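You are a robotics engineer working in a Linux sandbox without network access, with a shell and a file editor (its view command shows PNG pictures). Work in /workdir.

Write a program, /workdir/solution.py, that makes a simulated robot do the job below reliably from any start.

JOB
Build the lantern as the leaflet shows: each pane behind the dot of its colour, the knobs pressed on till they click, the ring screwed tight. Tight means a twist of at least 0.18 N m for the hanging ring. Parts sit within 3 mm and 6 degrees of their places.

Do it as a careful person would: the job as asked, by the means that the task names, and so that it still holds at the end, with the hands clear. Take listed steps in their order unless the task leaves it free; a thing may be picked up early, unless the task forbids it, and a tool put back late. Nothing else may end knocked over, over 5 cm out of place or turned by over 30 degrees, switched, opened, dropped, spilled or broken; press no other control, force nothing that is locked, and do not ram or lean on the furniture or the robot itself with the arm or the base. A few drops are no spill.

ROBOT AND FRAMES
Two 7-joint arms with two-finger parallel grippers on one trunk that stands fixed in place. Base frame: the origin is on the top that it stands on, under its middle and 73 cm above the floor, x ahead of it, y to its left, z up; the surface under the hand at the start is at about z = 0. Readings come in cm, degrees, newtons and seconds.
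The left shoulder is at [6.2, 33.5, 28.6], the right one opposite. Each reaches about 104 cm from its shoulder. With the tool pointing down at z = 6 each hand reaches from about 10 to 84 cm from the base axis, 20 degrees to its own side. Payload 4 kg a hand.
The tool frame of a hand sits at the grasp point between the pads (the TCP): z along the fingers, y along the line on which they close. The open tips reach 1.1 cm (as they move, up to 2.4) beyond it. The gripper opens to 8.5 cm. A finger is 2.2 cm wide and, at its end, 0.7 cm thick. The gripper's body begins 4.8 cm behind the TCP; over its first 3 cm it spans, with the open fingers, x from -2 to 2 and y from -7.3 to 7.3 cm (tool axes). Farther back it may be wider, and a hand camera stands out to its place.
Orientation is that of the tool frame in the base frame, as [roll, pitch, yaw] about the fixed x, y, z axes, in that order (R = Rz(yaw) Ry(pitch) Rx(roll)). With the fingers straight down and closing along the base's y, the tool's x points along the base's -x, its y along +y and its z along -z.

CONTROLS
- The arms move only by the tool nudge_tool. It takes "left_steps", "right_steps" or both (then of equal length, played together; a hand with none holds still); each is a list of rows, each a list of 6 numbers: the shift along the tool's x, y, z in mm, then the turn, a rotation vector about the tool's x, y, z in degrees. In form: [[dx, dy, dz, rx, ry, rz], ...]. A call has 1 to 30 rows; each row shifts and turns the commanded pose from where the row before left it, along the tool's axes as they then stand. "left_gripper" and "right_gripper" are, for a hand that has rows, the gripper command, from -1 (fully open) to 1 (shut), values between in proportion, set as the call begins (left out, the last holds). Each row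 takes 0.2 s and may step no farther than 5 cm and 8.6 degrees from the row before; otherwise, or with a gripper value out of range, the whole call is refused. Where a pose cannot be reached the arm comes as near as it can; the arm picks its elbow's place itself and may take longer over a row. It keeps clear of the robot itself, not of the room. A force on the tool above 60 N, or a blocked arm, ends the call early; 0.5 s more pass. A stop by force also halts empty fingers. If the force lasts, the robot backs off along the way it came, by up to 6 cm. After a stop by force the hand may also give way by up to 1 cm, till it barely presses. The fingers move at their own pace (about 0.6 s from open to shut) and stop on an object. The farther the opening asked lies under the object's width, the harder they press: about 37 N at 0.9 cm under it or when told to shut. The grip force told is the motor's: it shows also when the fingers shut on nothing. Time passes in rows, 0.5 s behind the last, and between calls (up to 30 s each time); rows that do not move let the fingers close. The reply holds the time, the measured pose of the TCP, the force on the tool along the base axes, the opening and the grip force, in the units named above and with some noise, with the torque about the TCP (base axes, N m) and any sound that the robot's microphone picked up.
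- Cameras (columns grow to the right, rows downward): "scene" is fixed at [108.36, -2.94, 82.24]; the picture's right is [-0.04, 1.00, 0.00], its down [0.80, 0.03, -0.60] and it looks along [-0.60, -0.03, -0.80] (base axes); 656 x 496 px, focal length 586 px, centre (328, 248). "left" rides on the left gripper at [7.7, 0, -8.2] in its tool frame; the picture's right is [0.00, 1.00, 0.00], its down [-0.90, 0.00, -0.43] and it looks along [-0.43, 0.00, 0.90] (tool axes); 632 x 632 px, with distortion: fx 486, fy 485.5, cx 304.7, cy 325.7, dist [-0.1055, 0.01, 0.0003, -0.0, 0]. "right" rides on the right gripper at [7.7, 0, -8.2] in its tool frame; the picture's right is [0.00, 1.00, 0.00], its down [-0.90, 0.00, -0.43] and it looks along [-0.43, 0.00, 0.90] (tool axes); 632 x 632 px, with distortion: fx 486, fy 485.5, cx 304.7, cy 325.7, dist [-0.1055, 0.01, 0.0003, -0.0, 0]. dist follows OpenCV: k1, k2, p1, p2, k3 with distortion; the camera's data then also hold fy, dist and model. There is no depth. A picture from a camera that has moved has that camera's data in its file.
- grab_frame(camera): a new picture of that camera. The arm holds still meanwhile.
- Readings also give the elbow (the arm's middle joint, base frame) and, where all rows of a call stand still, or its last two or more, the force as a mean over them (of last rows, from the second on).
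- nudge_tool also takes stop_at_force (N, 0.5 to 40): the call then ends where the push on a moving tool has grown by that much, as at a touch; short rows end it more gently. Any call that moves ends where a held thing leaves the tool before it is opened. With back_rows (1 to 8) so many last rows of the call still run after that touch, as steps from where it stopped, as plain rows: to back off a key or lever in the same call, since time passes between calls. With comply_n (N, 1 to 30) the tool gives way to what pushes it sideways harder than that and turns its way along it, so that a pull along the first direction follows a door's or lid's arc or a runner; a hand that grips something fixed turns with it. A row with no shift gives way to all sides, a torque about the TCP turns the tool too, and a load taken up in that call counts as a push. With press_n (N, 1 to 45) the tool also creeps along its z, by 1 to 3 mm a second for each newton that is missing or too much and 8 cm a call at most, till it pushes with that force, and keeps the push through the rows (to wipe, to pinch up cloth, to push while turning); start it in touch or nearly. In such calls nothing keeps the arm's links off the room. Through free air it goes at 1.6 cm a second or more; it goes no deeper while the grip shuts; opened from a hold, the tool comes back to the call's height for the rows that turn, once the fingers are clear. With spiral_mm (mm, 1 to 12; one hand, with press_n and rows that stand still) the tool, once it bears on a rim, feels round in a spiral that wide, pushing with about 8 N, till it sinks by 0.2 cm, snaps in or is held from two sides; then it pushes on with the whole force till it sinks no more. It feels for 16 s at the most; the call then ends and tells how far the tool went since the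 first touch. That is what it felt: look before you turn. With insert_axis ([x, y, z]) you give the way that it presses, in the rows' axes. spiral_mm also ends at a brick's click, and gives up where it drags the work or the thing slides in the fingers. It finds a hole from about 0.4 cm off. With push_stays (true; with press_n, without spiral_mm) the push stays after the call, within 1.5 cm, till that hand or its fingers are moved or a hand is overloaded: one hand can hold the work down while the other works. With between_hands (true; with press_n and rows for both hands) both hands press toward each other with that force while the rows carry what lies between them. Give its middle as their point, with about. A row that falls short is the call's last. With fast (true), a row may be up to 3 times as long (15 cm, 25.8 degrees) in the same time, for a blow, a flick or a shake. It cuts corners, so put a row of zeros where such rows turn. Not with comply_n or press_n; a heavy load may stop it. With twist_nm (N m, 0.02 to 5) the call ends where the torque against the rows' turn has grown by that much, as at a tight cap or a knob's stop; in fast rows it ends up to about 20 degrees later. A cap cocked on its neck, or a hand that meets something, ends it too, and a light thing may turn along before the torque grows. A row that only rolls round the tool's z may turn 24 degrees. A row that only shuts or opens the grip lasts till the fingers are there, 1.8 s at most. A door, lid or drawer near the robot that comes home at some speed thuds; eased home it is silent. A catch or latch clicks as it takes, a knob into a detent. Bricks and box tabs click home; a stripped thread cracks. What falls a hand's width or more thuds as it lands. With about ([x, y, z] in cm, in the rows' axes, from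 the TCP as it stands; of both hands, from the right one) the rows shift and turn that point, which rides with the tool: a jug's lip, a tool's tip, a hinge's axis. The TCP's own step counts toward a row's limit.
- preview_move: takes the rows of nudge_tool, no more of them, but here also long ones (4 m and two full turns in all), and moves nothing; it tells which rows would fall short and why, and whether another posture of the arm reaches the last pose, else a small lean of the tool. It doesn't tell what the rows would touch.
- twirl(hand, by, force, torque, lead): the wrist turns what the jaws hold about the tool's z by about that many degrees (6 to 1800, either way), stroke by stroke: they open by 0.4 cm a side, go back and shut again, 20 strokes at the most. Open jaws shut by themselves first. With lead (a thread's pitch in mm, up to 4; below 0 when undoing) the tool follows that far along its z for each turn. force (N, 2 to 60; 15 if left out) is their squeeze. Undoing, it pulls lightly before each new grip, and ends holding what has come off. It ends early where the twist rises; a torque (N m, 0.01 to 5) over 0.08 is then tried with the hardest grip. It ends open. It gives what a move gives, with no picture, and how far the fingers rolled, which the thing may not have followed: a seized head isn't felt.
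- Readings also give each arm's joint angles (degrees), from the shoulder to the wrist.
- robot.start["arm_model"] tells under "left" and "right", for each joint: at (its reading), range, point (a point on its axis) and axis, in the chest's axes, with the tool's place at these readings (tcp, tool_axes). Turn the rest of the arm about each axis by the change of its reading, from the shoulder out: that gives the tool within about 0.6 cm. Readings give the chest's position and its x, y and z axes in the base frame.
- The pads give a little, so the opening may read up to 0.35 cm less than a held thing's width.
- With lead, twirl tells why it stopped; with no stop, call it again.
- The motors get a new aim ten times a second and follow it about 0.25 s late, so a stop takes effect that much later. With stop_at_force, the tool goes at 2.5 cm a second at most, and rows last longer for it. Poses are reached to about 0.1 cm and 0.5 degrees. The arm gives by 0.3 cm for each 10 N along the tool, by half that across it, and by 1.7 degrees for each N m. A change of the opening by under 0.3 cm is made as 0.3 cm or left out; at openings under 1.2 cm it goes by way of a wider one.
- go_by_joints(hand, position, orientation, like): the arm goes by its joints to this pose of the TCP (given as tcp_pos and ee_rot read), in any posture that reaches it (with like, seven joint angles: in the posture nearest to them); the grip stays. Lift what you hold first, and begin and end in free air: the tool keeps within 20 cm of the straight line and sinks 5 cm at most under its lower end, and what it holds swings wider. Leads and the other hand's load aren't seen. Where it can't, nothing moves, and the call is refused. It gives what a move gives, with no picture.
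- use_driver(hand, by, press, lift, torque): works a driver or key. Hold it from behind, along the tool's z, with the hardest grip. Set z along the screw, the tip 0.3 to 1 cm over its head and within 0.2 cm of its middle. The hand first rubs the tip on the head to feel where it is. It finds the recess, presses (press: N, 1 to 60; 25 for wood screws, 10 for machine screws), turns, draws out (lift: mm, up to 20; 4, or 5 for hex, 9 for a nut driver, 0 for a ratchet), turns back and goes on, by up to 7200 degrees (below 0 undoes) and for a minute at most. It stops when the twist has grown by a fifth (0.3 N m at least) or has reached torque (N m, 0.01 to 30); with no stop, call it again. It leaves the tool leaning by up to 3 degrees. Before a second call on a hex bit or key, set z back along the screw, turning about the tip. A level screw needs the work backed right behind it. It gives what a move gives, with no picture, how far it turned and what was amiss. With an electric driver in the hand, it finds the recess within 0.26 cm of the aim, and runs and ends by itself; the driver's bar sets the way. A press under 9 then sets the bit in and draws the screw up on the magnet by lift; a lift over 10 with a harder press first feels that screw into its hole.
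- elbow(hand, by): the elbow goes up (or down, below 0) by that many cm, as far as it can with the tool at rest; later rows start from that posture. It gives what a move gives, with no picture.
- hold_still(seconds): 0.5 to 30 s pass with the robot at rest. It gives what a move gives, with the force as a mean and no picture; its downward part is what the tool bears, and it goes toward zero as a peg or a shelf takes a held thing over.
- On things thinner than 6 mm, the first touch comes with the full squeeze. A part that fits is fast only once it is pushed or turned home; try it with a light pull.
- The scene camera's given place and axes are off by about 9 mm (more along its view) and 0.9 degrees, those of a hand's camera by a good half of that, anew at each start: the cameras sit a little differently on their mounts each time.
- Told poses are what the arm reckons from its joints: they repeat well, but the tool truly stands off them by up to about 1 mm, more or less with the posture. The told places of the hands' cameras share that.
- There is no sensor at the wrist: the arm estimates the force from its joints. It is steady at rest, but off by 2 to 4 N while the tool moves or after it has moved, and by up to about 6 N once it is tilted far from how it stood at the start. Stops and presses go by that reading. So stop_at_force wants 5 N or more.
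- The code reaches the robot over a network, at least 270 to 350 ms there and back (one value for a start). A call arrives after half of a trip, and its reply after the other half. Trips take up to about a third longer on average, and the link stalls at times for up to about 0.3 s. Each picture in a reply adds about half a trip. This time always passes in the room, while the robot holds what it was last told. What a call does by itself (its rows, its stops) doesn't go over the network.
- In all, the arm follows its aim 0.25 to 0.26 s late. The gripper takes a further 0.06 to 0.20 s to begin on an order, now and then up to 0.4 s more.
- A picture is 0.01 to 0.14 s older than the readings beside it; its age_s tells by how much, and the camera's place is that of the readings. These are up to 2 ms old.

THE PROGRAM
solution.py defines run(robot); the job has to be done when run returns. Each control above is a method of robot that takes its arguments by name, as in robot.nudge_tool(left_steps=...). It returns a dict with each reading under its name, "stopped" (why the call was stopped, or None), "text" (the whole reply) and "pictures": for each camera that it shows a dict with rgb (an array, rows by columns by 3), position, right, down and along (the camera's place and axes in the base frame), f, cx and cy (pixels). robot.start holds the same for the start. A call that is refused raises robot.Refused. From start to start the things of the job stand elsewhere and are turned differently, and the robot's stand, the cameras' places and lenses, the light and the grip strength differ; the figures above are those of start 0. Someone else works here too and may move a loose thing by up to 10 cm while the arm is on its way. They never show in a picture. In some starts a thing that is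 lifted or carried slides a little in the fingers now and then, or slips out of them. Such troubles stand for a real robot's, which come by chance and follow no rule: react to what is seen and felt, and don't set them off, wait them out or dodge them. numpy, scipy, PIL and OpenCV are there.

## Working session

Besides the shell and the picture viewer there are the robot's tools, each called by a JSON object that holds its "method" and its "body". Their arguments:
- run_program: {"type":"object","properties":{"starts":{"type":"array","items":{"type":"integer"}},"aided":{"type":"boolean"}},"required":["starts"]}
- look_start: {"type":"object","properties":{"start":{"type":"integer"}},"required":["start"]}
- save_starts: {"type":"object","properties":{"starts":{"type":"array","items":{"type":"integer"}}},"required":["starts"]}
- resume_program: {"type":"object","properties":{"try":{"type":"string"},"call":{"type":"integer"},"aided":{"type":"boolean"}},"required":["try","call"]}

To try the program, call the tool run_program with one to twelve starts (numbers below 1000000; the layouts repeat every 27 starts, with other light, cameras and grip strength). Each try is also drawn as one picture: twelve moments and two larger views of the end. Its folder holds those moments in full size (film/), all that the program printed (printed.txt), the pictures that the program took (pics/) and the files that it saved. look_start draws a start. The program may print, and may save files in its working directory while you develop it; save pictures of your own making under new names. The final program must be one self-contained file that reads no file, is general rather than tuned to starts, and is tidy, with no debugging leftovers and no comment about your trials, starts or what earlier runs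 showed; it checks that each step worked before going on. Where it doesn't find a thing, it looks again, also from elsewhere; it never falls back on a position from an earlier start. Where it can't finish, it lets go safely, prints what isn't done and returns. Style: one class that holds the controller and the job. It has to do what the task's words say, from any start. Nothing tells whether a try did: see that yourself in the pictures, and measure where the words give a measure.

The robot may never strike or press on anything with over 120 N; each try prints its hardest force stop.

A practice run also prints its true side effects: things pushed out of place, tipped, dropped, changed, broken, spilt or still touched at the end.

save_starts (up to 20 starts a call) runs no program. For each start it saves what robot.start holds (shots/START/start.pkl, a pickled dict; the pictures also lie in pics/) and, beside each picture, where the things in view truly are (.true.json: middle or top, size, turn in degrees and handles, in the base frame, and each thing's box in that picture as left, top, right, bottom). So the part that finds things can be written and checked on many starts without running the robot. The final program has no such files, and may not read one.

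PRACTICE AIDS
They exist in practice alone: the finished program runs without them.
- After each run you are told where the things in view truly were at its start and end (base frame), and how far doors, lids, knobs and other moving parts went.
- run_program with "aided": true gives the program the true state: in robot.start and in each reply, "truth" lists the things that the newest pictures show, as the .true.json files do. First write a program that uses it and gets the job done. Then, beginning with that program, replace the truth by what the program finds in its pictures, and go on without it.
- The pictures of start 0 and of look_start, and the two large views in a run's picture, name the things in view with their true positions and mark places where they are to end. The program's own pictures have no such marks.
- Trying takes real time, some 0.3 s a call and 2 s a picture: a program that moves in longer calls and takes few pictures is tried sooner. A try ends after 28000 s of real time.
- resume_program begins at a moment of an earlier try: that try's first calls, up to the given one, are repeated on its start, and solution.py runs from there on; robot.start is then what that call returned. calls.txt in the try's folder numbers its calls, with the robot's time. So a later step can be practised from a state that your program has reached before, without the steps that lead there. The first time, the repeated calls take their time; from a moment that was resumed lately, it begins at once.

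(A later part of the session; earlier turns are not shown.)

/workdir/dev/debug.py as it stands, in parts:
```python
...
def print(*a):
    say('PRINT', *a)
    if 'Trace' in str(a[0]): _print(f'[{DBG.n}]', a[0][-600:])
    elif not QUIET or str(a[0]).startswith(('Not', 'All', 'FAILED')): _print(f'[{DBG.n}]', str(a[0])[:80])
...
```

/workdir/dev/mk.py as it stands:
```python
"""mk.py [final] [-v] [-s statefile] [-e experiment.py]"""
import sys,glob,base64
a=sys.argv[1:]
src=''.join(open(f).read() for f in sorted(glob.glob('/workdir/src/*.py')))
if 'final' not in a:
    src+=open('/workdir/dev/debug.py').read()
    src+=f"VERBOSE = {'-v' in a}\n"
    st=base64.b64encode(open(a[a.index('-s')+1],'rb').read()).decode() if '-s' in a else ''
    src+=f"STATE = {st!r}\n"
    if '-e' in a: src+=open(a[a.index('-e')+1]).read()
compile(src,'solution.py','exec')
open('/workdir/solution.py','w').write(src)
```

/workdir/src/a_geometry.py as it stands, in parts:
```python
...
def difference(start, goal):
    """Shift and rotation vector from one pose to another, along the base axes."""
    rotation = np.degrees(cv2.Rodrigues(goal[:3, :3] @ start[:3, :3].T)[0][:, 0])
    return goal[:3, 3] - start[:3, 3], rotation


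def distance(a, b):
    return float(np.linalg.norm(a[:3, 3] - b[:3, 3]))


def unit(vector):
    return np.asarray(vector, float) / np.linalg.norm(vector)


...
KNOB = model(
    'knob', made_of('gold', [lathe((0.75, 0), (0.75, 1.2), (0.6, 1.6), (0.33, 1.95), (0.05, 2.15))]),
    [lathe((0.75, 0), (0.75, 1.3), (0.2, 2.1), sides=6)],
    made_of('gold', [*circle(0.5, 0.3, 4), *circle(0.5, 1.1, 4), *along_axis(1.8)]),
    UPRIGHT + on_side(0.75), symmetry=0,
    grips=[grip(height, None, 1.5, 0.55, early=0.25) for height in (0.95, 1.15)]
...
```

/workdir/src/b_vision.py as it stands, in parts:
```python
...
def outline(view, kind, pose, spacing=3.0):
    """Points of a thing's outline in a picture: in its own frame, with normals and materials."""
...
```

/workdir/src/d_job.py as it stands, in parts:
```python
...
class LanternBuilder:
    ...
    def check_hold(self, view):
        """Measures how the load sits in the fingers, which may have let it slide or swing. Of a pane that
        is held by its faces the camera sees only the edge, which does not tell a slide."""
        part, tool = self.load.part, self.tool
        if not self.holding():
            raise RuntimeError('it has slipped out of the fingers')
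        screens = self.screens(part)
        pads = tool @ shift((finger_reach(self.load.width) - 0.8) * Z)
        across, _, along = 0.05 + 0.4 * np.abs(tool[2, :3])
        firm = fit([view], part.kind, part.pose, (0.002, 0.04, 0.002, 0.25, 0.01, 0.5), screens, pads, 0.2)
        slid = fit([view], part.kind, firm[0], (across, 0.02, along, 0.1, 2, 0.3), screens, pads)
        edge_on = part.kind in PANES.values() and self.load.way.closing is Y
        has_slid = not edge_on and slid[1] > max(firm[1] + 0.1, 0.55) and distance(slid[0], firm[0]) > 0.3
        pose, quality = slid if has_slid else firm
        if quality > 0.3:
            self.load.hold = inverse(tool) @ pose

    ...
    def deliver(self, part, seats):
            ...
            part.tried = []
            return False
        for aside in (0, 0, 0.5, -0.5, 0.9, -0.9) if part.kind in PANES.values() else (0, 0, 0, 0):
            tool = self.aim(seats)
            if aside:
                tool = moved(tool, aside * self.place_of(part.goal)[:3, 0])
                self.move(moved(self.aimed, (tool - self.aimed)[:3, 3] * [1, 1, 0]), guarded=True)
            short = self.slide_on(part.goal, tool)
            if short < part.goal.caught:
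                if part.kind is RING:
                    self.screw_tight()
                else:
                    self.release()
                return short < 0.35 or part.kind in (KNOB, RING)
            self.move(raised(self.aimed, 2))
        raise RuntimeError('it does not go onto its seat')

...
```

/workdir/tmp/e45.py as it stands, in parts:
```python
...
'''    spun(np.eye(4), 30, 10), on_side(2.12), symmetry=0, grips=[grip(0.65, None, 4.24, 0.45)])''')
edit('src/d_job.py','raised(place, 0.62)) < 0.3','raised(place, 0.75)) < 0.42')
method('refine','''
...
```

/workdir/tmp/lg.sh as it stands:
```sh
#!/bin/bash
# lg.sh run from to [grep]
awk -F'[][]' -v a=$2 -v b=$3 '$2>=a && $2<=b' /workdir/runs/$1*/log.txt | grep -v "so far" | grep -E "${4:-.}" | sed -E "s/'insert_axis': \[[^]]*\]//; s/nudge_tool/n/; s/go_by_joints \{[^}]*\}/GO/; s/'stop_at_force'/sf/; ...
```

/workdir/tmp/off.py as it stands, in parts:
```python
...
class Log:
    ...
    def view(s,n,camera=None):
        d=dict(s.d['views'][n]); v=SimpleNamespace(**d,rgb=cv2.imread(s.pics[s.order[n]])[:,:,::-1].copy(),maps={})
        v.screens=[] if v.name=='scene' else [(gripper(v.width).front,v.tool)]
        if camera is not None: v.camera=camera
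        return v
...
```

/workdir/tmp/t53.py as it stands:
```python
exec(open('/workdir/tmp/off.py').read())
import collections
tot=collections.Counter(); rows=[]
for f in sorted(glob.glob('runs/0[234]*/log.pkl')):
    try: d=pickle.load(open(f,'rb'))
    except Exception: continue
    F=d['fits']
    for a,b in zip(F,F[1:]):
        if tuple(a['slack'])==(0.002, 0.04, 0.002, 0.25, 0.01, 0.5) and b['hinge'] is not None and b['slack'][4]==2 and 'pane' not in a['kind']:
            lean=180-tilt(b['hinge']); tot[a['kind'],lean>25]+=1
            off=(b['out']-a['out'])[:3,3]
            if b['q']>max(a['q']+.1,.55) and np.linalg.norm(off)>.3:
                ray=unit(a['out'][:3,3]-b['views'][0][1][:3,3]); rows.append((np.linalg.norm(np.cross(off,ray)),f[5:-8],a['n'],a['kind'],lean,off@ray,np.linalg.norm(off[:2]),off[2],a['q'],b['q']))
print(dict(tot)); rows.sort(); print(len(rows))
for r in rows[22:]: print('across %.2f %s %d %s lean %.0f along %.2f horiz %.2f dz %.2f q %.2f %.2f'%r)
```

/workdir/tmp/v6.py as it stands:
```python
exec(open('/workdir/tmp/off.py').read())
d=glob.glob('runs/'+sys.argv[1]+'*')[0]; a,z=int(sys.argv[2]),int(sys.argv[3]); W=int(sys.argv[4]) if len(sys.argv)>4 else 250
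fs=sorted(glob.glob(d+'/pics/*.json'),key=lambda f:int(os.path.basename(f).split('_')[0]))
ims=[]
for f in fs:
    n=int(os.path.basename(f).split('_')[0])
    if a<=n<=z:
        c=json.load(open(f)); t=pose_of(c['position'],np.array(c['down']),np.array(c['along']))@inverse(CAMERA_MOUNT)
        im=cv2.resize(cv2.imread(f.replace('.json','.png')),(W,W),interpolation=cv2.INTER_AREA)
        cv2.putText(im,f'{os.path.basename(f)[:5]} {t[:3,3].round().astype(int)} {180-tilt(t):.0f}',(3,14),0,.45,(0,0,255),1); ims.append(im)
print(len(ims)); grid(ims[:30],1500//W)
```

```bash
cd /workdir && W=190 tmp/lg.sh 026_start123 466 476 | tail -12; echo; W=190 tmp/lg.sh 026_start132 527 537 | tail -12
```

```text
[470] n {sf: 10} t 1212.1 [54.3 -17.32 17.66] [179.7 30.1 -57.6] F [2.1 0.6 0.8] T [-0.14 0.28 0.1] w 1.48 
[470] = aim 
[471] n {sf: 7.0} t 1214.0 [54.41 -17.35 17.12] [-179.9 29.9 -57.6] F [3.7 0.5 -1.0] T [-0.01 0.35 0.12] w 1.48 stopped in row 5 (right hand): FORCE
[472] n {'press_n': 8  'spiral_mm': 3} t 1224.4 [54.55 -18.23 16.4] [-179.9 30.8 -56.8] F [-2.6 5.0 7.0] T [0.16 0.5 0.1] w 1.48 
[472] TEXT the right tool went since the first touch: [0.14 -0.84 -0.04]
[473] n {sf: 7.0} t 1225.6 [54.54 -18.24 16.42] [179.9 30.7 -56.9] F [-1.8 3.8 4.5] T [0.16 0.61 0.17] w 1.48 
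[473] = slide_on knob short [ 0.25 -0.92 0.1 ] 
[474] n {'right_gripper': 0.48} t 1228.3 [54.47 -18.02 16.42] [179.9 30.9 -56.8] F [2.9 -1.7 -0.9] T [0.26 0.41 0.04] w 2.16 
[475] n {} t 1229.7 [55.67 -20.02 18.83] [-179.9 29.9 -57.2] F [4.4 -0.4 -2.2] T [0.1 0.67 0.1] w 2.16 
[476] fit#499 lantern v[476] q 0.61 d [ 0.27 -0.2 0.06] [-0.1 0. -3.1] -> (47.00 -11.59 0.06 tilt 0.1 yaw 97.2 ax 60)
[476] fit#500 knob v[476] q 0.82 d [0.01 0.04 0.01] [ 0.1 -0.3 0.2] -> (53.42 -16.49 14.25 tilt 0.3 yaw -146.5 ax -157)
[476] = sits knob True (53.42 -16.49 14.25 tilt 0.3 yaw -146.5 ax -157) q 0.82 views 1 off [0.01 0.04 0.01] 

[531] n {sf: 10} t 1406.7 [45.2 -10.79 17.64] [-179.9 44.9 -70.7] F [-0.1 0.8 1.0] T [-0.43 0.0 0.24] w 1.47 
[531] = aim 
[532] n {sf: 7.0} t 1408.7 [45.26 -10.8 17.08] [-179.9 44.9 -70.7] F [-0.8 0.5 1.6] T [-0.4 0.01 0.18] w 1.47 stopped in row 6 (right hand): FORCE
[533] n {'press_n': 8  'spiral_mm': 3} t 1426.7 [44.82 -11.34 16.2] [-179.1 45.7 -65.9] F [2.8 8.7 6.4] T [-0.22 0.02 0.02] w 1.47 
[533] TEXT the right tool went since the first touch: [-0.43 -0.47 -0.1]
[534] n {sf: 7.0} t 1428.2 [44.73 -11.4 16.21] [-179.0 45.3 -66.5] F [4.2 7.3 0.9] T [-0.13 0.04 -0.02] w 1.47 
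[534] = slide_on knob short [-0.52 -0.67 -0.06] 
[535] n {'right_gripper': 0.48} t 1430.3 [44.78 -11.37 16.23] [-179.2 45.4 -66.8] F [0.2 0.0 -0.5] T [-0.09 0.14 0.22] w 2.2 
[536] n {} t 1431.8 [45.4 -13.7 18.2] [-179.4 45.0 -66.6] F [-0.5 1.1 -0.2] T [-0.26 0.15 0.01] w 2.2 
[537] fit#518 lantern v[537] q 0.50 d [-0.01 -0.35 0.15] [-0. -0.1 -1.8] -> (48.01 -1.85 0.15 tilt 0.1 yaw 17.4 ax 172)
[537] fit#519 knob v[537] q 0.76 d [0. 0.06 0. ] [0.7 0.3 0.6] -> (44.23 -8.97 14.33 tilt 0.7 yaw -156.5 ax -69)
[537] = sits knob True (44.23 -8.97 14.33 tilt 0.7 yaw -156.5 ax -69) q 0.76 views 1 off [0. 0.06 0. ] 
```

```bash
cd /workdir && python3 - <<'EOF'
p='src/d_job.py'; s=open(p).read()
def rep(a,b):
    global s
    assert s.count(a)==1,a
    s=s.replace(a,b)
rep('''        is held by its faces the camera sees only the edge, which does not tell a slide."""''',
'''        is held by its faces the camera sees only the edge, which does not tell a slide. Nor does a mere
        change of size, as glare also eats into an outline."""''')
rep('''        has_slid = not edge_on and slid[1] > max(firm[1] + 0.1, 0.55) and distance(slid[0], firm[0]) > 0.3
        pose, quality = slid if has_slid else firm
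''','''        slide, swing = difference(firm[0], slid[0])
        sight = unit((firm[0] - view.camera)[:3, 3])
        only_size = np.linalg.norm(np.cross(slide, sight)) < 0.125 and np.linalg.norm(swing) < 6
        has_slid = slid[1] > max(firm[1] + 0.1, 0.55) and np.linalg.norm(slide) > 0.3
        pose, quality = slid if has_slid and not edge_on and not only_size else firm
''')
rep('''            if short < part.goal.caught:
''','''            beside_pin = part.kind is KNOB and np.linalg.norm((self.tool - tool)[:2, 3]) > 0.65
            if short < part.goal.caught and not beside_pin:
''')
open(p,'w').write(s)
EOF
cat > tmp/t54.py <<'EOF'
exec(open('/workdir/tmp/t53.py').read().replace("a['q'],b['q']))","a['q'],b['q'],np.linalg.norm(difference(a['out'],b['out'])[1])))").split('print(dict')[0])
print([(r[3][:6],round(r[-1])) for r in sorted(rows) if r[0]<.125])
EOF
python3 tmp/t54.py
```

```text
[('candle', 2), ('candle', 2), ('candle', 2), ('candle', 2), ('knob', 0), ('knob', 0), ('knob', 0), ('candle', 2), ('candle', 0), ('knob', 1), ('knob', 0), ('knob', 2), ('candle', 4), ('knob', 0), ('knob', 0), ('knob', 1), ('candle', 3), ('knob', 0), ('crown', 1), ('knob', 0), ('knob', 0), ('knob', 2), ('ring', 0), ('knob', 0), ('ring', 6), ('knob', 2), ('candle', 2), ('knob', 1), ('candle', 1), ('ring', 7), ('drip p', 0), ('candle', 1), ('candle', 1)]
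```

```bash
cd /workdir && W=110 tmp/lg.sh 024_start116 550 590 "fit#[0-9]+ ring|clasp|PRINT" | sed 's/ -> .*//' | head -8; echo; W=110 tmp/lg.sh 022_start8 60 100 "fit#[0-9]+ ring|clasp|PRINT" | sed 's/ -> .*//' | awk '/clasp/{k=1} k' | head -7; echo; W=110 tmp/lg.sh 022_start68 65 100 "fit#[0-9]+ ring|clasp|PRINT" | sed 's/ -> .*//' | awk '/clasp/{k=1} k'| head -7
```

```text
[552] fit#581 ring v[552] q 0.87 d [-0.03 -0.01 0. ] [ 0. -0. -0.]
[552] fit#582 ring v[552] q 0.89 d [-0. -0.01 0. ] [ 0. -0. 0.2]
[557] fit#583 ring v[552 557] q 0.90 d [ 0.06 -0.02 -0.04] [0.1 0.4 0.2]
[557] fit#584 ring v[552 557] q 0.91 d [ 0.01 0. -0. ] [0. 0. 0.]
[560] = clasp ring width 1.75 hold [0.1 0. 1.7] 
[565] fit#585 ring v[565] q 0.37 d [-0. -0. -0.] [-0. -0. -0.1]
[565] fit#586 ring v[565] q 0.65 d [ 0.3 0.01 -0.55] [0. 0. 0.1]
[569] fit#587 ring v[569] q 0.51 d [-0.07 -0.05 -0. ] [-0.8 0.7 -0.3]

[70] = clasp ring width 1.81 hold [0.1 0. 1.8] 
[75] fit#275 ring v[75] q 0.38 d [0. 0. 0.] [-0. 0. -0.3]
[75] fit#276 ring v[75] q 0.72 d [ 0.39 0. -0.7 ] [-0. 6.1 0.1]
[79] fit#277 ring v[79] q 0.82 d [0.02 0.01 0.03] [-1. -0.3 -0.4]
[82] = clasp ring width 0.57 hold [ 0.04 -0.01 4.49] 
[92] fit#278 ring v[92] q 0.70 d [ 0. 0.06 -0. ] [0. 0. 0.3]
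[92] fit#279 ring v[92] q 0.75 d [ 0.12 -0.01 -0.08] [-0. 2.1 0.1]

[75] = clasp ring width 1.76 hold [0.09 0. 1.82] 
[80] fit#281 ring v[80] q 0.36 d [0. 0.02 0. ] [ 0. 0. -0.2]
[80] fit#282 ring v[80] q 0.82 d [ 0.22 0.01 -0.41] [-0. 6.7 0. ]
[84] fit#283 ring v[84] q 0.85 d [-0.2 -0.15 -0.04] [ 0.2 -0.3 -0.1]
[87] = clasp ring width 0.56 hold [-0.01 0. 4.53] 
[95] fit#284 ring v[95] q 0.67 d [ 0. 0.06 -0. ] [0.1 0. 0. ]
[95] fit#285 ring v[95] q 0.65 d [ 0.08 -0. -0.07] [0. 1.6 0. ]
```

```bash
cd /workdir && python3 - <<'EOF'
p='src/d_job.py'; s=open(p).read()
def rep(a,b):
    global s
    assert s.count(a)==1,a
    s=s.replace(a,b)
rep('''        only_size = np.linalg.norm(np.cross(slide, sight)) < 0.125 and np.linalg.norm(swing) < 6
''','''        only_size = (np.linalg.norm(np.cross(slide, sight)) < 0.125 and abs(slide @ sight) < 0.55
                     and np.linalg.norm(swing) < 5)
''')
rep('''Nor does a mere
        change of size,''','''Nor does a slight
        change of size,''')
open(p,'w').write(s)
EOF
python3 dev/mk.py final && cp solution.py tmp/final_043.py && cp -r src tmp/src_bak_043 && awk 'length>120' solution.py | wc -l && diff tmp/final_041.py solution.py
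```

```text
0
1277c1277,1278
<         is held by its faces the camera sees only the edge, which does not tell a slide."""
---
>         is held by its faces the camera sees only the edge, which does not tell a slide. Nor does a slight
>         change of size, as glare also eats into an outline."""
1287,1288c1288,1293
<         has_slid = not edge_on and slid[1] > max(firm[1] + 0.1, 0.55) and distance(slid[0], firm[0]) > 0.3
<         pose, quality = slid if has_slid else firm
---
>         slide, swing = difference(firm[0], slid[0])
>         sight = unit((firm[0] - view.camera)[:3, 3])
>         only_size = (np.linalg.norm(np.cross(slide, sight)) < 0.125 and abs(slide @ sight) < 0.55
>                      and np.linalg.norm(swing) < 5)
>         has_slid = slid[1] > max(firm[1] + 0.1, 0.55) and np.linalg.norm(slide) > 0.3
>         pose, quality = slid if has_slid and not edge_on and not only_size else firm
1855c1860,1861
<             if short < part.goal.caught:
---
>             beside_pin = part.kind is KNOB and np.linalg.norm((self.tool - tool)[:2, 3]) > 0.65
>             if short < part.goal.caught and not beside_pin:
```

{"method": "run_program", "body": {"starts": [50058,50059,50060,50061,50062,50063,50065,50066,50067,50068,50069,50075]}}

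```text
start 50058: the program ran to its end; ended at 1843 s after 696 calls; force stops 0; side effects: none; picture: runs/043_start50058/film.png
truly, at the start (base frame, cm): lantern frame middle [43.0, -3.7, 7.6], turned -46.0 degrees; lantern candlestick middle [37.4, 12.7, 4.6], turned -47.0 degrees; drip pan middle [40.7, 22.2, 1.4], turned 143.0 degrees; lantern candle middle [25.4, 18.0, 3.3], turned 104.0 degrees; red lantern pane middle [65.2, -19.0, 6.8], turned 135.0 degrees; yellow lantern pane middle [66.0, -28.0, 6.8], turned 135.0 degrees; green lantern pane middle [67.2, -12.7, 6.8], turned 135.0 degrees; blue lantern pane middle [72.3, -26.0, 6.8], turned 135.0 degrees; red lantern pane middle [57.0, -27.2, 6.8], turned 135.0 degrees; yellow lantern pane middle [74.2, -19.8, 6.8], turned 135.0 degrees; green lantern pane middle [59.0, -20.9, 6.8], turned 135.0 degrees; blue lantern pane middle [64.1, -34.2, 6.8], turned 135.0 degrees; lantern roof middle [14.6, 12.1, 5.0], turned 45.0 degrees; lantern crown middle [31.5, 25.5, 1.7], turned -137.0 degrees; smoke hood middle [24.5, 31.1, 1.4], turned -92.0 degrees; acorn knob middle [69.6, -6.7, 1.9], turned 135.0 degrees
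truly, at the end (base frame, cm): lantern frame middle [43.1, -2.7, 7.6], turned -45.0 degrees; red lantern pane middle [48.8, -5.0, 7.8], turned 67.0 degrees; yellow lantern pane middle [48.8, -0.2, 7.8], turned -68.0 degrees; green lantern pane middle [40.7, -8.4, 7.8], turned -23.0 degrees; blue lantern pane middle [45.4, -8.4, 7.8], turned 22.0 degrees; red lantern pane middle [37.3, -0.3, 7.8], turned -113.0 degrees; yellow lantern pane middle [37.4, -4.9, 7.8], turned 112.0 degrees; green lantern pane middle [45.5, 3.1, 7.8], turned -23.0 degrees; lantern roof middle [43.1, -2.7, 18.1], turned 134.0 degrees; lantern crown middle [43.1, -2.7, 18.8], turned 56.0 degrees; smoke hood middle [43.1, -2.7, 20.8], turned 109.0 degrees; acorn knob middle [43.0, -10.8, 15.3], turned 111.0 degrees; acorn knob middle [43.1, 5.4, 15.3], turned 43.0 degrees; acorn knob middle [35.0, -2.6, 15.3], turned 62.0 degrees; acorn knob middle [51.2, -2.7, 15.3], turned -108.0 degrees; hanging ring middle [43.1, -2.7, 23.6], turned 154.0 degrees
knob: it is out of reach
All parts are fitted.

start 50059: the program ran to its end; ended at 2104 s after 809 calls; force stops 0; side effects: none; picture: runs/043_start50059/film.png
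truly, at the start (base frame, cm): lantern frame middle [48.4, 0.8, 7.6], turned -178.0 degrees; lantern candlestick middle [32.5, 12.0, 4.6], turned -89.0 degrees; drip pan middle [39.6, 20.9, 1.4], turned 135.0 degrees; lantern candle middle [28.8, 15.5, 3.3], turned -133.0 degrees; red lantern pane middle [64.3, -18.2, 6.8], turned 139.0 degrees; yellow lantern pane middle [65.8, -27.1, 6.8], turned 139.0 degrees; green lantern pane middle [65.8, -11.8, 6.8], turned 139.0 degrees; blue lantern pane middle [71.9, -24.7, 6.8], turned 139.0 degrees; red lantern pane middle [56.7, -27.0, 6.8], turned 139.0 degrees; yellow lantern pane middle [73.4, -18.4, 6.8], turned 139.0 degrees; green lantern pane middle [58.2, -20.6, 6.8], turned 139.0 degrees; blue lantern pane middle [64.3, -33.5, 6.8], turned 139.0 degrees; lantern roof middle [15.3, 19.8, 5.0], turned 69.0 degrees; lantern crown middle [18.3, 38.5, 0.9], turned 92.0 degrees; smoke hood middle [32.6, 32.3, 1.4], turned 30.0 degrees; acorn knob middle [67.8, -5.6, 1.9], turned 139.0 degrees
truly, at the end (base frame, cm): lantern frame middle [48.5, 0.8, 7.6], turned -178.0 degrees; red lantern pane middle [54.2, 3.4, 7.8], turned -66.0 degrees; yellow lantern pane middle [50.8, 6.6, 7.8], turned 159.0 degrees; blue lantern pane middle [54.3, -1.4, 7.8], turned -112.0 degrees; lantern roof middle [48.5, 0.8, 18.1], turned -179.0 degrees; lantern crown middle [48.5, 0.8, 18.8], turned -117.0 degrees; smoke hood middle [48.5, 0.8, 20.8], turned -125.0 degrees; acorn knob middle [42.6, 6.4, 15.3], turned -60.0 degrees; acorn knob middle [54.4, -4.7, 15.3], turned 74.0 degrees; acorn knob middle [54.1, 6.7, 15.3], turned 95.0 degrees; acorn knob middle [42.9, -5.0, 15.3], turned -172.0 degrees; hanging ring middle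 [48.5, 0.8, 23.6], turned -125.0 degrees
red pane: something is in the way: stopped in row 4 (right hand): the held thing left the tool; the commanded pose is now the measured one
knob: it is out of reach
All parts are fitted.

start 50060: the program ran to its end; ended at 1928 s after 738 calls; force stops 0; side effects: none; picture: runs/043_start50060/film.png
truly, at the start (base frame, cm): lantern frame middle [47.8, -9.9, 7.6], turned -135.0 degrees; lantern candlestick middle [33.0, 2.6, 1.9], turned 4.0 degrees; drip pan middle [57.8, 11.8, 1.4], turned 90.0 degrees; lantern candle middle [44.8, 13.8, 3.3], turned 163.0 degrees; red lantern pane middle [47.7, -34.5, 6.8], turned 90.0 degrees; yellow lantern pane middle [41.9, -41.5, 6.8], turned 90.0 degrees; green lantern pane middle [53.5, -31.5, 6.8], turned 90.0 degrees; blue lantern pane middle [47.7, -44.5, 6.8], turned 90.0 degrees; red lantern pane middle [36.1, -34.5, 6.8], turned 90.0 degrees; yellow lantern pane middle [53.5, -41.5, 6.8], turned 90.0 degrees; green lantern pane middle [41.9, -31.5, 6.8], turned 90.0 degrees; blue lantern pane middle [36.1, -44.5, 6.8], turned 90.0 degrees; lantern roof middle [38.8, 33.7, 4.9], turned -52.0 degrees; lantern crown middle [37.6, 17.3, 1.7], turned 123.0 degrees; smoke hood middle [55.6, 31.7, 1.4], turned 174.0 degrees; acorn knob middle [61.3, -29.9, 1.5], turned -144.0 degrees
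truly, at the end (base frame, cm): lantern frame middle [47.9, -9.9, 7.6], turned -135.0 degrees; red lantern pane middle [45.6, -15.6, 7.8], turned 158.0 degrees; yellow lantern pane middle [50.3, -15.5, 7.8], turned 23.0 degrees; green lantern pane middle [53.6, -12.2, 7.8], turned 68.0 degrees; blue lantern pane middle [42.2, -12.3, 7.8], turned -67.0 degrees; lantern roof middle [47.9, -9.9, 18.1], turned -45.0 degrees; lantern crown middle [47.8, -9.9, 18.8], turned 95.0 degrees; smoke hood middle [47.9, -9.8, 20.8], turned -10.0 degrees; acorn knob middle [56.0, -9.8, 15.3], turned -133.0 degrees; acorn knob middle [47.9, -18.0, 15.3], turned 127.0 degrees; acorn knob middle [39.8, -10.0, 15.3], turned 163.0 degrees; acorn knob middle [47.8, -1.8, 15.3], turned -7.0 degrees; hanging ring middle [47.9, -9.9, 23.6], turned -131.0 degrees; orange t-shirt middle [17.4, -55.8, 3.7], its own corners (two of the hem, then the upper outer ends) [[24.1, -55.6, 0.8], [18.5, -56.0, 0.8], [14.1, -46.3, 0.7], [22.9, -63.5, 0.7]], the middle of its top edge [7.1, -54.7, 0.8], 21% lying open; small wash basket middle [17.0, -54.8, 3.3], turned 90.0 degrees
roof: something is in the way: stopped in row 5 (left hand): the held thing left the tool; the commanded pose is now the measured one
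smoke hood: something is in the way: stopped in row 5 (left hand): the held thing left the tool; the commanded pose is now the measured one
All parts are fitted.

start 50061: the program ran to its end; ended at 1865 s after 691 calls; force stops 0; side effects: none; picture: runs/043_start50061/film.png
truly, at the start (base frame, cm): lantern frame middle [45.1, -10.4, 7.6], turned -14.0 degrees; lantern candlestick middle [48.7, 7.4, 4.6], turned 76.0 degrees; drip pan middle [57.9, 13.2, 1.4], turned -104.0 degrees; lantern candle middle [43.1, 9.8, 3.3], turned 95.0 degrees; red lantern pane middle [47.6, -34.4, 6.8], turned 88.0 degrees; yellow lantern pane middle [41.6, -41.1, 6.8], turned 88.0 degrees; green lantern pane middle [53.5, -31.6, 6.8], turned 88.0 degrees; blue lantern pane middle [47.3, -44.3, 6.8], turned 88.0 degrees; red lantern pane middle [36.0, -33.9, 6.8], turned 88.0 degrees; yellow lantern pane middle [53.2, -41.6, 6.8], turned 88.0 degrees; green lantern pane middle [41.9, -31.1, 6.8], turned 88.0 degrees; blue lantern pane middle [35.7, -43.9, 6.8], turned 88.0 degrees; lantern roof middle [40.8, 31.3, 5.0], turned 35.0 degrees; lantern crown middle [61.4, 21.4, 1.6], turned -10.0 degrees; smoke hood middle [60.5, 32.6, 1.3], turned -148.0 degrees; acorn knob middle [58.7, -28.4, 1.5], turned -115.0 degrees
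truly, at the end (base frame, cm): lantern frame middle [45.1, -10.4, 7.6], turned -14.0 degrees; red lantern pane middle [51.2, -9.5, 7.8], turned -81.0 degrees; green lantern pane middle [46.1, -16.5, 7.8], turned -171.0 degrees; red lantern pane middle [39.0, -11.3, 7.8], turned -81.0 degrees; yellow lantern pane middle [41.5, -15.4, 7.8], turned 144.0 degrees; blue lantern pane middle [50.1, -14.0, 7.8], turned -126.0 degrees; lantern roof middle [45.1, -10.4, 18.1], turned -14.0 degrees; lantern crown middle [45.1, -10.3, 18.8], turned -70.0 degrees; smoke hood middle [45.2, -10.3, 20.8], turned -164.0 degrees; acorn knob middle [40.9, -3.5, 15.3], turned 123.0 degrees; acorn knob middle [38.2, -14.6, 15.3], turned -160.0 degrees; acorn knob middle [49.3, -17.3, 15.3], turned -79.0 degrees; acorn knob middle [52.1, -6.2, 15.3], turned -64.0 degrees; hanging ring middle [45.1, -10.4, 23.6], turned 69.0 degrees; orange t-shirt middle [17.4, -55.8, 3.7], its own corners (two of the hem, then the upper outer ends) [[24.1, -55.6, 0.8], [18.5, -56.0, 0.8], [14.1, -46.3, 0.7], [22.9, -63.5, 0.7]], the middle of its top edge [7.1, -54.7, 0.8], 21% lying open; small wash basket middle [17.0, -54.8, 3.3], turned 90.0 degrees
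drip pan: it is not where it was seen before
All parts are fitted.

start 50062: the program ran to its end; ended at 1693 s after 644 calls; force stops 0; side effects: none; picture: runs/043_start50062/film.png
truly, at the start (base frame, cm): lantern frame middle [52.4, -10.0, 7.6], turned 28.0 degrees; lantern candlestick middle [50.5, 9.4, 4.6], turned 153.0 degrees; drip pan middle [60.1, 9.6, 1.4], turned 93.0 degrees; lantern candle middle [45.4, 8.2, 3.3], turned 93.0 degrees; red lantern pane middle [47.7, -34.5, 6.8], turned 90.0 degrees; yellow lantern pane middle [41.9, -41.5, 6.8], turned 90.0 degrees; green lantern pane middle [53.5, -31.5, 6.8], turned 90.0 degrees; blue lantern pane middle [47.7, -44.5, 6.8], turned 90.0 degrees; red lantern pane middle [36.1, -34.5, 6.8], turned 90.0 degrees; yellow lantern pane middle [53.5, -41.5, 6.8], turned 90.0 degrees; green lantern pane middle [41.9, -31.5, 6.8], turned 90.0 degrees; blue lantern pane middle [36.1, -44.5, 6.8], turned 90.0 degrees; lantern roof middle [42.7, 31.7, 4.9], turned -81.0 degrees; lantern crown middle [57.8, 39.3, 0.9], turned -15.0 degrees; smoke hood middle [60.9, 19.7, 1.4], turned 68.0 degrees; acorn knob middle [59.5, -29.0, 1.9], turned 90.0 degrees
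truly, at the end (base frame, cm): lantern frame middle [52.4, -10.0, 7.6], turned 28.0 degrees; yellow lantern pane middle [53.1, -16.2, 7.8], turned -174.0 degrees; green lantern pane middle [57.2, -13.9, 7.8], turned 51.0 degrees; blue lantern pane middle [58.6, -9.5, 7.8], turned -84.0 degrees; lantern roof middle [52.4, -10.0, 18.1], turned 118.0 degrees; lantern crown middle [52.5, -10.0, 18.8], turned -160.0 degrees; smoke hood middle [52.5, -10.1, 20.8], turned -47.0 degrees; acorn knob middle [54.8, -2.3, 15.3], turned -24.0 degrees; acorn knob middle [60.2, -12.4, 15.3], turned -159.0 degrees; acorn knob middle [50.1, -17.8, 15.3], turned -127.0 degrees; acorn knob middle [44.7, -7.7, 15.3], turned -158.0 degrees; hanging ring middle [52.4, -10.0, 23.6], turned 70.0 degrees; orange t-shirt middle [17.4, -55.8, 3.7], its own corners (two of the hem, then the upper outer ends) [[24.1, -55.6, 0.8], [18.5, -56.0, 0.8], [14.1, -46.3, 0.7], [22.8, -63.5, 0.7]], the middle of its top edge [7.0, -54.7, 0.8], 21% lying open; small wash basket middle [17.0, -54.8, 3.3], turned 90.0 degrees
knob: it is not where it was seen before
All parts are fitted.

start 50063: the program ran to its end; ended at 1864 s after 746 calls; force stops 0; side effects: none; picture: runs/043_start50063/film.png
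truly, at the start (base frame, cm): lantern frame middle [44.9, -10.7, 7.6], turned 63.0 degrees; lantern candlestick middle [45.4, 10.9, 4.6], turned -2.0 degrees; drip pan middle [56.8, 10.5, 1.4], turned 88.0 degrees; lantern candle middle [40.1, 12.5, 3.3], turned -42.0 degrees; red lantern pane middle [47.7, -34.5, 6.8], turned 90.0 degrees; yellow lantern pane middle [41.9, -41.5, 6.8], turned 90.0 degrees; green lantern pane middle [53.5, -31.5, 6.8], turned 90.0 degrees; blue lantern pane middle [47.7, -44.5, 6.8], turned 90.0 degrees; red lantern pane middle [36.1, -34.5, 6.8], turned 90.0 degrees; yellow lantern pane middle [53.5, -41.5, 6.8], turned 90.0 degrees; green lantern pane middle [41.9, -31.5, 6.8], turned 90.0 degrees; blue lantern pane middle [36.1, -44.5, 6.8], turned 90.0 degrees; lantern roof middle [38.4, 29.3, 5.0], turned -85.0 degrees; lantern crown middle [57.9, 39.3, 0.9], turned -41.0 degrees; smoke hood middle [54.7, 24.7, 1.4], turned 44.0 degrees; acorn knob middle [61.4, -27.3, 1.6], turned 108.0 degrees
truly, at the end (base frame, cm): lantern frame middle [45.0, -10.7, 7.6], turned 62.0 degrees; red lantern pane middle [44.5, -16.9, 7.8], turned -5.0 degrees; yellow lantern pane middle [49.0, -15.5, 7.8], turned -140.0 degrees; green lantern pane middle [51.2, -11.3, 7.8], turned -95.0 degrees; blue lantern pane middle [40.3, -14.7, 7.8], turned 130.0 degrees; lantern roof middle [45.0, -10.7, 18.1], turned -118.0 degrees; lantern crown middle [45.0, -10.8, 18.8], turned 164.0 degrees; smoke hood middle [45.0, -10.7, 20.8], turned -142.0 degrees; acorn knob middle [42.6, -3.0, 15.3], turned 177.0 degrees; acorn knob middle [47.5, -18.5, 15.3], turned 144.0 degrees; acorn knob middle [52.8, -8.3, 15.3], turned -140.0 degrees; acorn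 knob middle [37.3, -13.2, 15.3], turned -124.0 degrees; hanging ring middle [45.0, -10.7, 23.6], turned 62.0 degrees; orange t-shirt middle [17.4, -55.8, 3.7], its own corners (two of the hem, then the upper outer ends) [[24.1, -55.6, 0.8], [18.5, -56.0, 0.8], [14.1, -46.3, 0.7], [22.9, -63.5, 0.7]], the middle of its top edge [7.1, -54.7, 0.8], 21% lying open; small wash basket middle [17.0, -54.8, 3.3], turned 90.0 degrees
All parts are fitted.

start 50065: the program ran to its end; ended at 1948 s after 732 calls; force stops 0; side effects: none; picture: runs/043_start50065/film.png
truly, at the start (base frame, cm): lantern frame middle [51.1, -0.9, 7.6], turned -35.0 degrees; lantern candlestick middle [33.0, 11.9, 4.6], turned -22.0 degrees; drip pan middle [41.5, 16.5, 1.4], turned 124.0 degrees; lantern candle middle [29.6, 7.7, 3.3], turned 124.0 degrees; red lantern pane middle [65.5, -18.4, 6.8], turned 136.0 degrees; yellow lantern pane middle [66.4, -27.4, 6.8], turned 136.0 degrees; green lantern pane middle [67.4, -12.2, 6.8], turned 136.0 degrees; blue lantern pane middle [72.6, -25.4, 6.8], turned 136.0 degrees; red lantern pane middle [57.3, -26.7, 6.8], turned 136.0 degrees; yellow lantern pane middle [74.5, -19.2, 6.8], turned 136.0 degrees; green lantern pane middle [59.3, -20.4, 6.8], turned 136.0 degrees; blue lantern pane middle [64.5, -33.7, 6.8], turned 136.0 degrees; lantern roof middle [15.1, 15.2, 5.0], turned 129.0 degrees; lantern crown middle [36.1, 21.5, 1.7], turned 41.0 degrees; smoke hood middle [23.8, 29.3, 1.4], turned 18.0 degrees; acorn knob middle [69.8, -6.1, 1.9], turned 136.0 degrees
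truly, at the end (base frame, cm): lantern frame middle [51.2, -0.9, 7.6], turned -35.0 degrees; red lantern pane middle [57.2, -2.2, 7.8], turned -102.0 degrees; yellow lantern pane middle [56.3, 2.5, 7.8], turned -57.0 degrees; blue lantern pane middle [54.6, -6.1, 7.8], turned -147.0 degrees; lantern roof middle [51.2, -0.9, 18.1], turned 54.0 degrees; lantern crown middle [51.2, -0.9, 18.8], turned 48.0 degrees; smoke hood middle [51.3, -0.9, 20.8], turned -114.0 degrees; acorn knob middle [43.2, -2.3, 15.3], turned -167.0 degrees; acorn knob middle [52.6, -8.9, 15.3], turned -75.0 degrees; acorn knob middle [49.7, 7.1, 15.3], turned 173.0 degrees; acorn knob middle [59.1, 0.5, 15.3], turned -170.0 degrees; hanging ring middle [51.2, -0.9, 23.6], turned -107.0 degrees; lantern leaflet middle [27.2, -24.3, 13.3], turned 136.0 degrees
knob: it is out of reach
All parts are fitted.

start 50066: the program ran to its end; ended at 1725 s after 673 calls; force stops 0; side effects: none; picture: runs/043_start50066/film.png
truly, at the start (base frame, cm): lantern frame middle [47.1, -8.1, 7.6], turned 101.0 degrees; lantern candlestick middle [49.2, 10.4, 4.6], turned 114.0 degrees; drip pan middle [58.3, 13.7, 1.4], turned 91.0 degrees; lantern candle middle [44.5, 16.4, 3.3], turned 171.0 degrees; red lantern pane middle [47.7, -34.5, 6.8], turned 90.0 degrees; yellow lantern pane middle [41.9, -41.5, 6.8], turned 90.0 degrees; green lantern pane middle [53.5, -31.5, 6.8], turned 90.0 degrees; blue lantern pane middle [47.7, -44.5, 6.8], turned 90.0 degrees; red lantern pane middle [36.1, -34.5, 6.8], turned 90.0 degrees; yellow lantern pane middle [53.5, -41.5, 6.8], turned 90.0 degrees; green lantern pane middle [41.9, -31.5, 6.8], turned 90.0 degrees; blue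 lantern pane middle [36.1, -44.5, 6.8], turned 90.0 degrees; lantern roof middle [41.2, 34.2, 5.0], turned -35.0 degrees; lantern crown middle [59.7, 29.3, 1.7], turned -75.0 degrees; smoke hood middle [56.6, 37.5, 1.1], turned 170.0 degrees; acorn knob middle [59.5, -29.0, 1.9], turned 90.0 degrees
truly, at the end (base frame, cm): lantern frame middle [47.2, -8.1, 7.6], turned 101.0 degrees; red lantern pane middle [50.7, -13.2, 7.8], turned 33.0 degrees; yellow lantern pane middle [41.1, -6.9, 7.8], turned 79.0 degrees; green lantern pane middle [52.3, -4.7, 7.8], turned 124.0 degrees; blue lantern pane middle [46.0, -14.2, 7.8], turned -12.0 degrees; red lantern pane middle [43.8, -2.9, 7.8], turned 33.0 degrees; yellow lantern pane middle [53.2, -9.2, 7.8], turned 78.0 degrees; green lantern pane middle [42.0, -11.5, 7.8], turned 124.0 degrees; blue lantern pane middle [48.4, -2.0, 7.8], turned -12.0 degrees; lantern roof middle [47.2, -8.1, 18.1], turned -79.0 degrees; lantern crown middle [47.2, -8.1, 18.8], turned -78.0 degrees; smoke hood middle [47.2, -8.1, 20.8], turned 142.0 degrees; acorn knob middle [53.9, -12.6, 15.3], turned 169.0 degrees; acorn knob middle [51.7, -1.4, 15.3], turned -89.0 degrees; acorn knob middle [40.4, -3.6, 15.3], turned 124.0 degrees; acorn knob middle [42.7, -14.8, 15.3], turned -85.0 degrees
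All parts are fitted.

start 50067: the program ran to its end; ended at 2057 s after 776 calls; force stops 0; side effects: none; picture: runs/043_start50067/film.png
truly, at the start (base frame, cm): lantern frame middle [44.5, -2.4, 7.6], turned -32.0 degrees; lantern candlestick middle [36.9, 13.4, 4.6], turned 13.0 degrees; drip pan middle [39.6, 20.9, 1.4], turned 135.0 degrees; lantern candle middle [31.5, 21.1, 3.3], turned -13.0 degrees; red lantern pane middle [65.2, -19.0, 6.8], turned 135.0 degrees; yellow lantern pane middle [66.0, -28.0, 6.8], turned 135.0 degrees; green lantern pane middle [67.2, -12.7, 6.8], turned 135.0 degrees; blue lantern pane middle [72.3, -26.0, 6.8], turned 135.0 degrees; red lantern pane middle [57.0, -27.2, 6.8], turned 135.0 degrees; yellow lantern pane middle [74.2, -19.8, 6.8], turned 135.0 degrees; green lantern pane middle [59.0, -20.9, 6.8], turned 135.0 degrees; blue lantern pane middle [64.1, -34.2, 6.8], turned 135.0 degrees; lantern roof middle [13.8, 14.1, 5.0], turned -133.0 degrees; lantern crown middle [21.9, 26.6, 1.7], turned 108.0 degrees; smoke hood middle [29.1, 34.6, 1.4], turned -26.0 degrees; acorn knob middle [69.6, -6.7, 1.9], turned 135.0 degrees
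truly, at the end (base frame, cm): lantern frame middle [44.5, -2.4, 7.6], turned -32.0 degrees; yellow lantern pane middle [49.5, 1.2, 7.8], turned 125.0 degrees; blue lantern pane middle [48.1, -7.4, 7.8], turned -145.0 degrees; red lantern pane middle [50.6, -3.4, 7.8], turned 80.0 degrees; lantern roof middle [44.5, -2.4, 18.1], turned -33.0 degrees; lantern crown middle [44.5, -2.3, 18.8], turned -42.0 degrees; smoke hood middle [44.5, -2.3, 20.8], turned 7.0 degrees; acorn knob middle [42.7, 5.5, 15.3], turned 25.0 degrees; acorn knob middle [46.3, -10.3, 15.3], turned -27.0 degrees; acorn knob middle [52.4, -0.6, 15.3], turned -136.0 degrees; acorn knob middle [36.6, -4.2, 15.3], turned 121.0 degrees; hanging ring middle [44.5, -2.4, 23.6], turned -101.0 degrees
knob: it is out of reach
knob: a swing was cut short: stopped (right hand): the held thing left the tool; the commanded pose is now the measured one
All parts are fitted.

start 50068: the program ran to its end; ended at 2629 s after 926 calls; force stops 0; side effects: farol knob1 on the floor; picture: runs/043_start50068/film.png
truly, at the start (base frame, cm): lantern frame middle [48.9, 6.5, 7.6], turned 51.0 degrees; lantern candlestick middle [32.7, 11.5, 4.6], turned -127.0 degrees; drip pan middle [39.6, 20.9, 1.4], turned 135.0 degrees; lantern candle middle [27.9, 13.2, 3.3], turned -129.0 degrees; red lantern pane middle [65.2, -19.0, 6.8], turned 135.0 degrees; yellow lantern pane middle [66.0, -28.0, 6.8], turned 135.0 degrees; green lantern pane middle [67.2, -12.7, 6.8], turned 135.0 degrees; blue lantern pane middle [72.3, -26.0, 6.8], turned 135.0 degrees; red lantern pane middle [57.0, -27.2, 6.8], turned 135.0 degrees; yellow lantern pane middle [74.2, -19.8, 6.8], turned 135.0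 degrees; green lantern pane middle [59.0, -20.9, 6.8], turned 135.0 degrees; blue lantern pane middle [64.1, -34.2, 6.8], turned 135.0 degrees; lantern roof middle [15.3, 18.7, 5.0], turned 162.0 degrees; lantern crown middle [31.7, 25.3, 1.7], turned 148.0 degrees; smoke hood middle [20.1, 40.4, 0.6], turned -136.0 degrees; acorn knob middle [69.6, -6.7, 1.9], turned 135.0 degrees
truly, at the end (base frame, cm): lantern frame middle [48.9, 6.6, 7.6], turned 51.0 degrees; red lantern pane middle [50.7, 12.5, 7.8], turned -16.0 degrees; yellow lantern pane middle [52.0, 1.1, 7.8], turned 28.0 degrees; green lantern pane middle [54.9, 4.8, 7.8], turned -106.0 degrees; blue lantern pane middle [54.4, 9.6, 7.8], turned -61.0 degrees; yellow lantern pane middle [46.0, 11.9, 7.8], turned -151.0 degrees; green lantern pane middle [43.0, 8.3, 7.8], turned 74.0 degrees; lantern roof middle [48.9, 6.5, 18.1], turned -39.0 degrees; lantern crown middle [31.7, 25.3, 1.7], turned 148.0 degrees; smoke hood middle [20.1, 40.4, 0.6], turned -136.0 degrees; acorn knob middle [49.8, -1.5, 15.3], turned 180.0 degrees; acorn knob middle [40.9, 5.7, 15.3], turned 129.0 degrees; acorn knob middle [48.0, 14.6, 15.3], turned 94.0 degrees; hanging ring middle [25.3, 5.8, 3.0], turned 135.0 degrees
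knob: something is in the way: stopped in row 12 (right hand): the held thing left the tool; the commanded pose is now the measured one
knob: it can neither be grasped nor pushed
knob: it can neither be grasped nor pushed
knob: it can neither be grasped nor pushed
knob: it can neither be grasped nor pushed
knob: it can neither be grasped nor pushed
knob: it can neither be grasped nor pushed
knob: it can neither be grasped nor pushed
knob: it can neither be grasped nor pushed
knob: it can neither be grasped nor pushed
knob: it can neither be grasped nor pushed
knob: it can neither be grasped nor pushed
knob: it can neither be grasped nor pushed
knob: it can neither be grasped nor pushed
Not fitted: knob, crown, smoke hood, ring.

start 50069: the program ran to its end; ended at 2093 s after 775 calls; force stops 0; side effects: none; picture: runs/043_start50069/film.png
truly, at the start (base frame, cm): lantern frame middle [48.6, -1.0, 7.6], turned -19.0 degrees; lantern candlestick middle [32.8, 18.3, 4.6], turned 56.0 degrees; drip pan middle [41.5, 19.4, 1.4], turned 131.0 degrees; lantern candle middle [30.7, 9.2, 3.3], turned 131.0 degrees; red lantern pane middle [65.2, -19.0, 6.8], turned 135.0 degrees; yellow lantern pane middle [66.0, -28.0, 6.8], turned 135.0 degrees; green lantern pane middle [67.2, -12.7, 6.8], turned 135.0 degrees; blue lantern pane middle [72.3, -26.0, 6.8], turned 135.0 degrees; red lantern pane middle [57.0, -27.2, 6.8], turned 135.0 degrees; yellow lantern pane middle [74.2, -19.8, 6.8], turned 135.0 degrees; green lantern pane middle [59.0, -20.9, 6.8], turned 135.0 degrees; blue lantern pane middle [64.1, -34.2, 6.8], turned 135.0 degrees; lantern roof middle [18.5, 14.4, 5.0], turned -140.0 degrees; lantern crown middle [21.9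, 40.5, 0.9], turned 95.0 degrees; smoke hood middle [27.0, 26.7, 1.4], turned 19.0 degrees; acorn knob middle [70.2, -5.3, 1.5], turned -159.0 degrees
truly, at the end (base frame, cm): lantern frame middle [48.6, -1.0, 7.6], turned -19.0 degrees; red lantern pane middle [54.8, -0.5, 7.8], turned 94.0 degrees; blue lantern pane middle [53.3, -5.0, 7.8], turned 49.0 degrees; yellow lantern pane middle [52.7, 3.7, 7.8], turned 139.0 degrees; lantern roof middle [48.6, -1.0, 18.1], turned 161.0 degrees; lantern crown middle [48.7, -1.0, 18.8], turned -89.0 degrees; smoke hood middle [48.7, -1.0, 20.8], turned -144.0 degrees; acorn knob middle [45.0, 6.3, 15.3], turned 47.0 degrees; acorn knob middle [41.4, -4.6, 15.3], turned -175.0 degrees; acorn knob middle [52.2, -8.3, 15.3], turned -131.0 degrees; acorn knob middle [55.9, 2.6, 15.3], turned -136.0 degrees; hanging ring middle [48.6, -1.0, 23.6], turned -113.0 degrees
ring: it is out of reach
ring: it is out of reach
ring: it is out of reach
All parts are fitted.

start 50075: the program ran to its end; ended at 1901 s after 711 calls; force stops 0; side effects: none; picture: runs/043_start50075/film.png
truly, at the start (base frame, cm): lantern frame middle [45.9, -5.5, 7.6], turned -146.0 degrees; lantern candlestick middle [36.5, 13.3, 4.6], turned 96.0 degrees; drip pan middle [39.6, 20.9, 1.4], turned 135.0 degrees; lantern candle middle [30.3, 6.4, 3.3], turned -72.0 degrees; red lantern pane middle [65.2, -19.0, 6.8], turned 135.0 degrees; yellow lantern pane middle [66.0, -28.0, 6.8], turned 135.0 degrees; green lantern pane middle [67.2, -12.7, 6.8], turned 135.0 degrees; blue lantern pane middle [72.3, -26.0, 6.8], turned 135.0 degrees; red lantern pane middle [57.0, -27.2, 6.8], turned 135.0 degrees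; yellow lantern pane middle [74.2, -19.8, 6.8], turned 135.0 degrees; green lantern pane middle [59.0, -20.9, 6.8], turned 135.0 degrees; blue lantern pane middle [64.1, -34.2, 6.8], turned 135.0 degrees; lantern roof middle [17.2, 21.3, 5.0], turned 137.0 degrees; lantern crown middle [31.3, 26.0, 1.7], turned -168.0 degrees; smoke hood middle [20.2, 40.2, 0.6], turned 66.0 degrees; acorn knob middle [69.6, -6.7, 1.9], turned 135.0 degrees
truly, at the end (base frame, cm): lantern frame middle [45.9, -5.5, 7.6], turned -146.0 degrees; red lantern pane middle [49.4, -0.4, 7.8], turned -34.0 degrees; yellow lantern pane middle [47.2, -11.5, 7.8], turned -169.0 degrees; green lantern pane middle [51.1, -9.0, 7.8], turned -124.0 degrees; blue lantern pane middle [52.0, -4.3, 7.8], turned -79.0 degrees; lantern roof middle [45.9, -5.5, 18.1], turned 33.0 degrees; lantern crown middle [45.9, -5.6, 18.8], turned 53.0 degrees; smoke hood middle [46.0, -5.6, 20.8], turned -135.0 degrees; acorn knob middle [47.5, 2.4, 15.3], turned 56.0 degrees; acorn knob middle [38.0, -3.9, 15.3], turned 172.0 degrees; acorn knob middle [53.9, -7.1, 15.3], turned -146.0 degrees; acorn knob middle [44.3, -13.5, 15.3], turned -83.0 degrees; hanging ring middle [45.9, -5.5, 23.6], turned -103.0 degrees; lantern leaflet middle [26.2, -24.7, 13.3], turned 129.0 degrees
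All parts are fitted.
```

```bash
cd /workdir && python3 tmp/v6.py 043_start50068 418 560 250
```

```text
34
```

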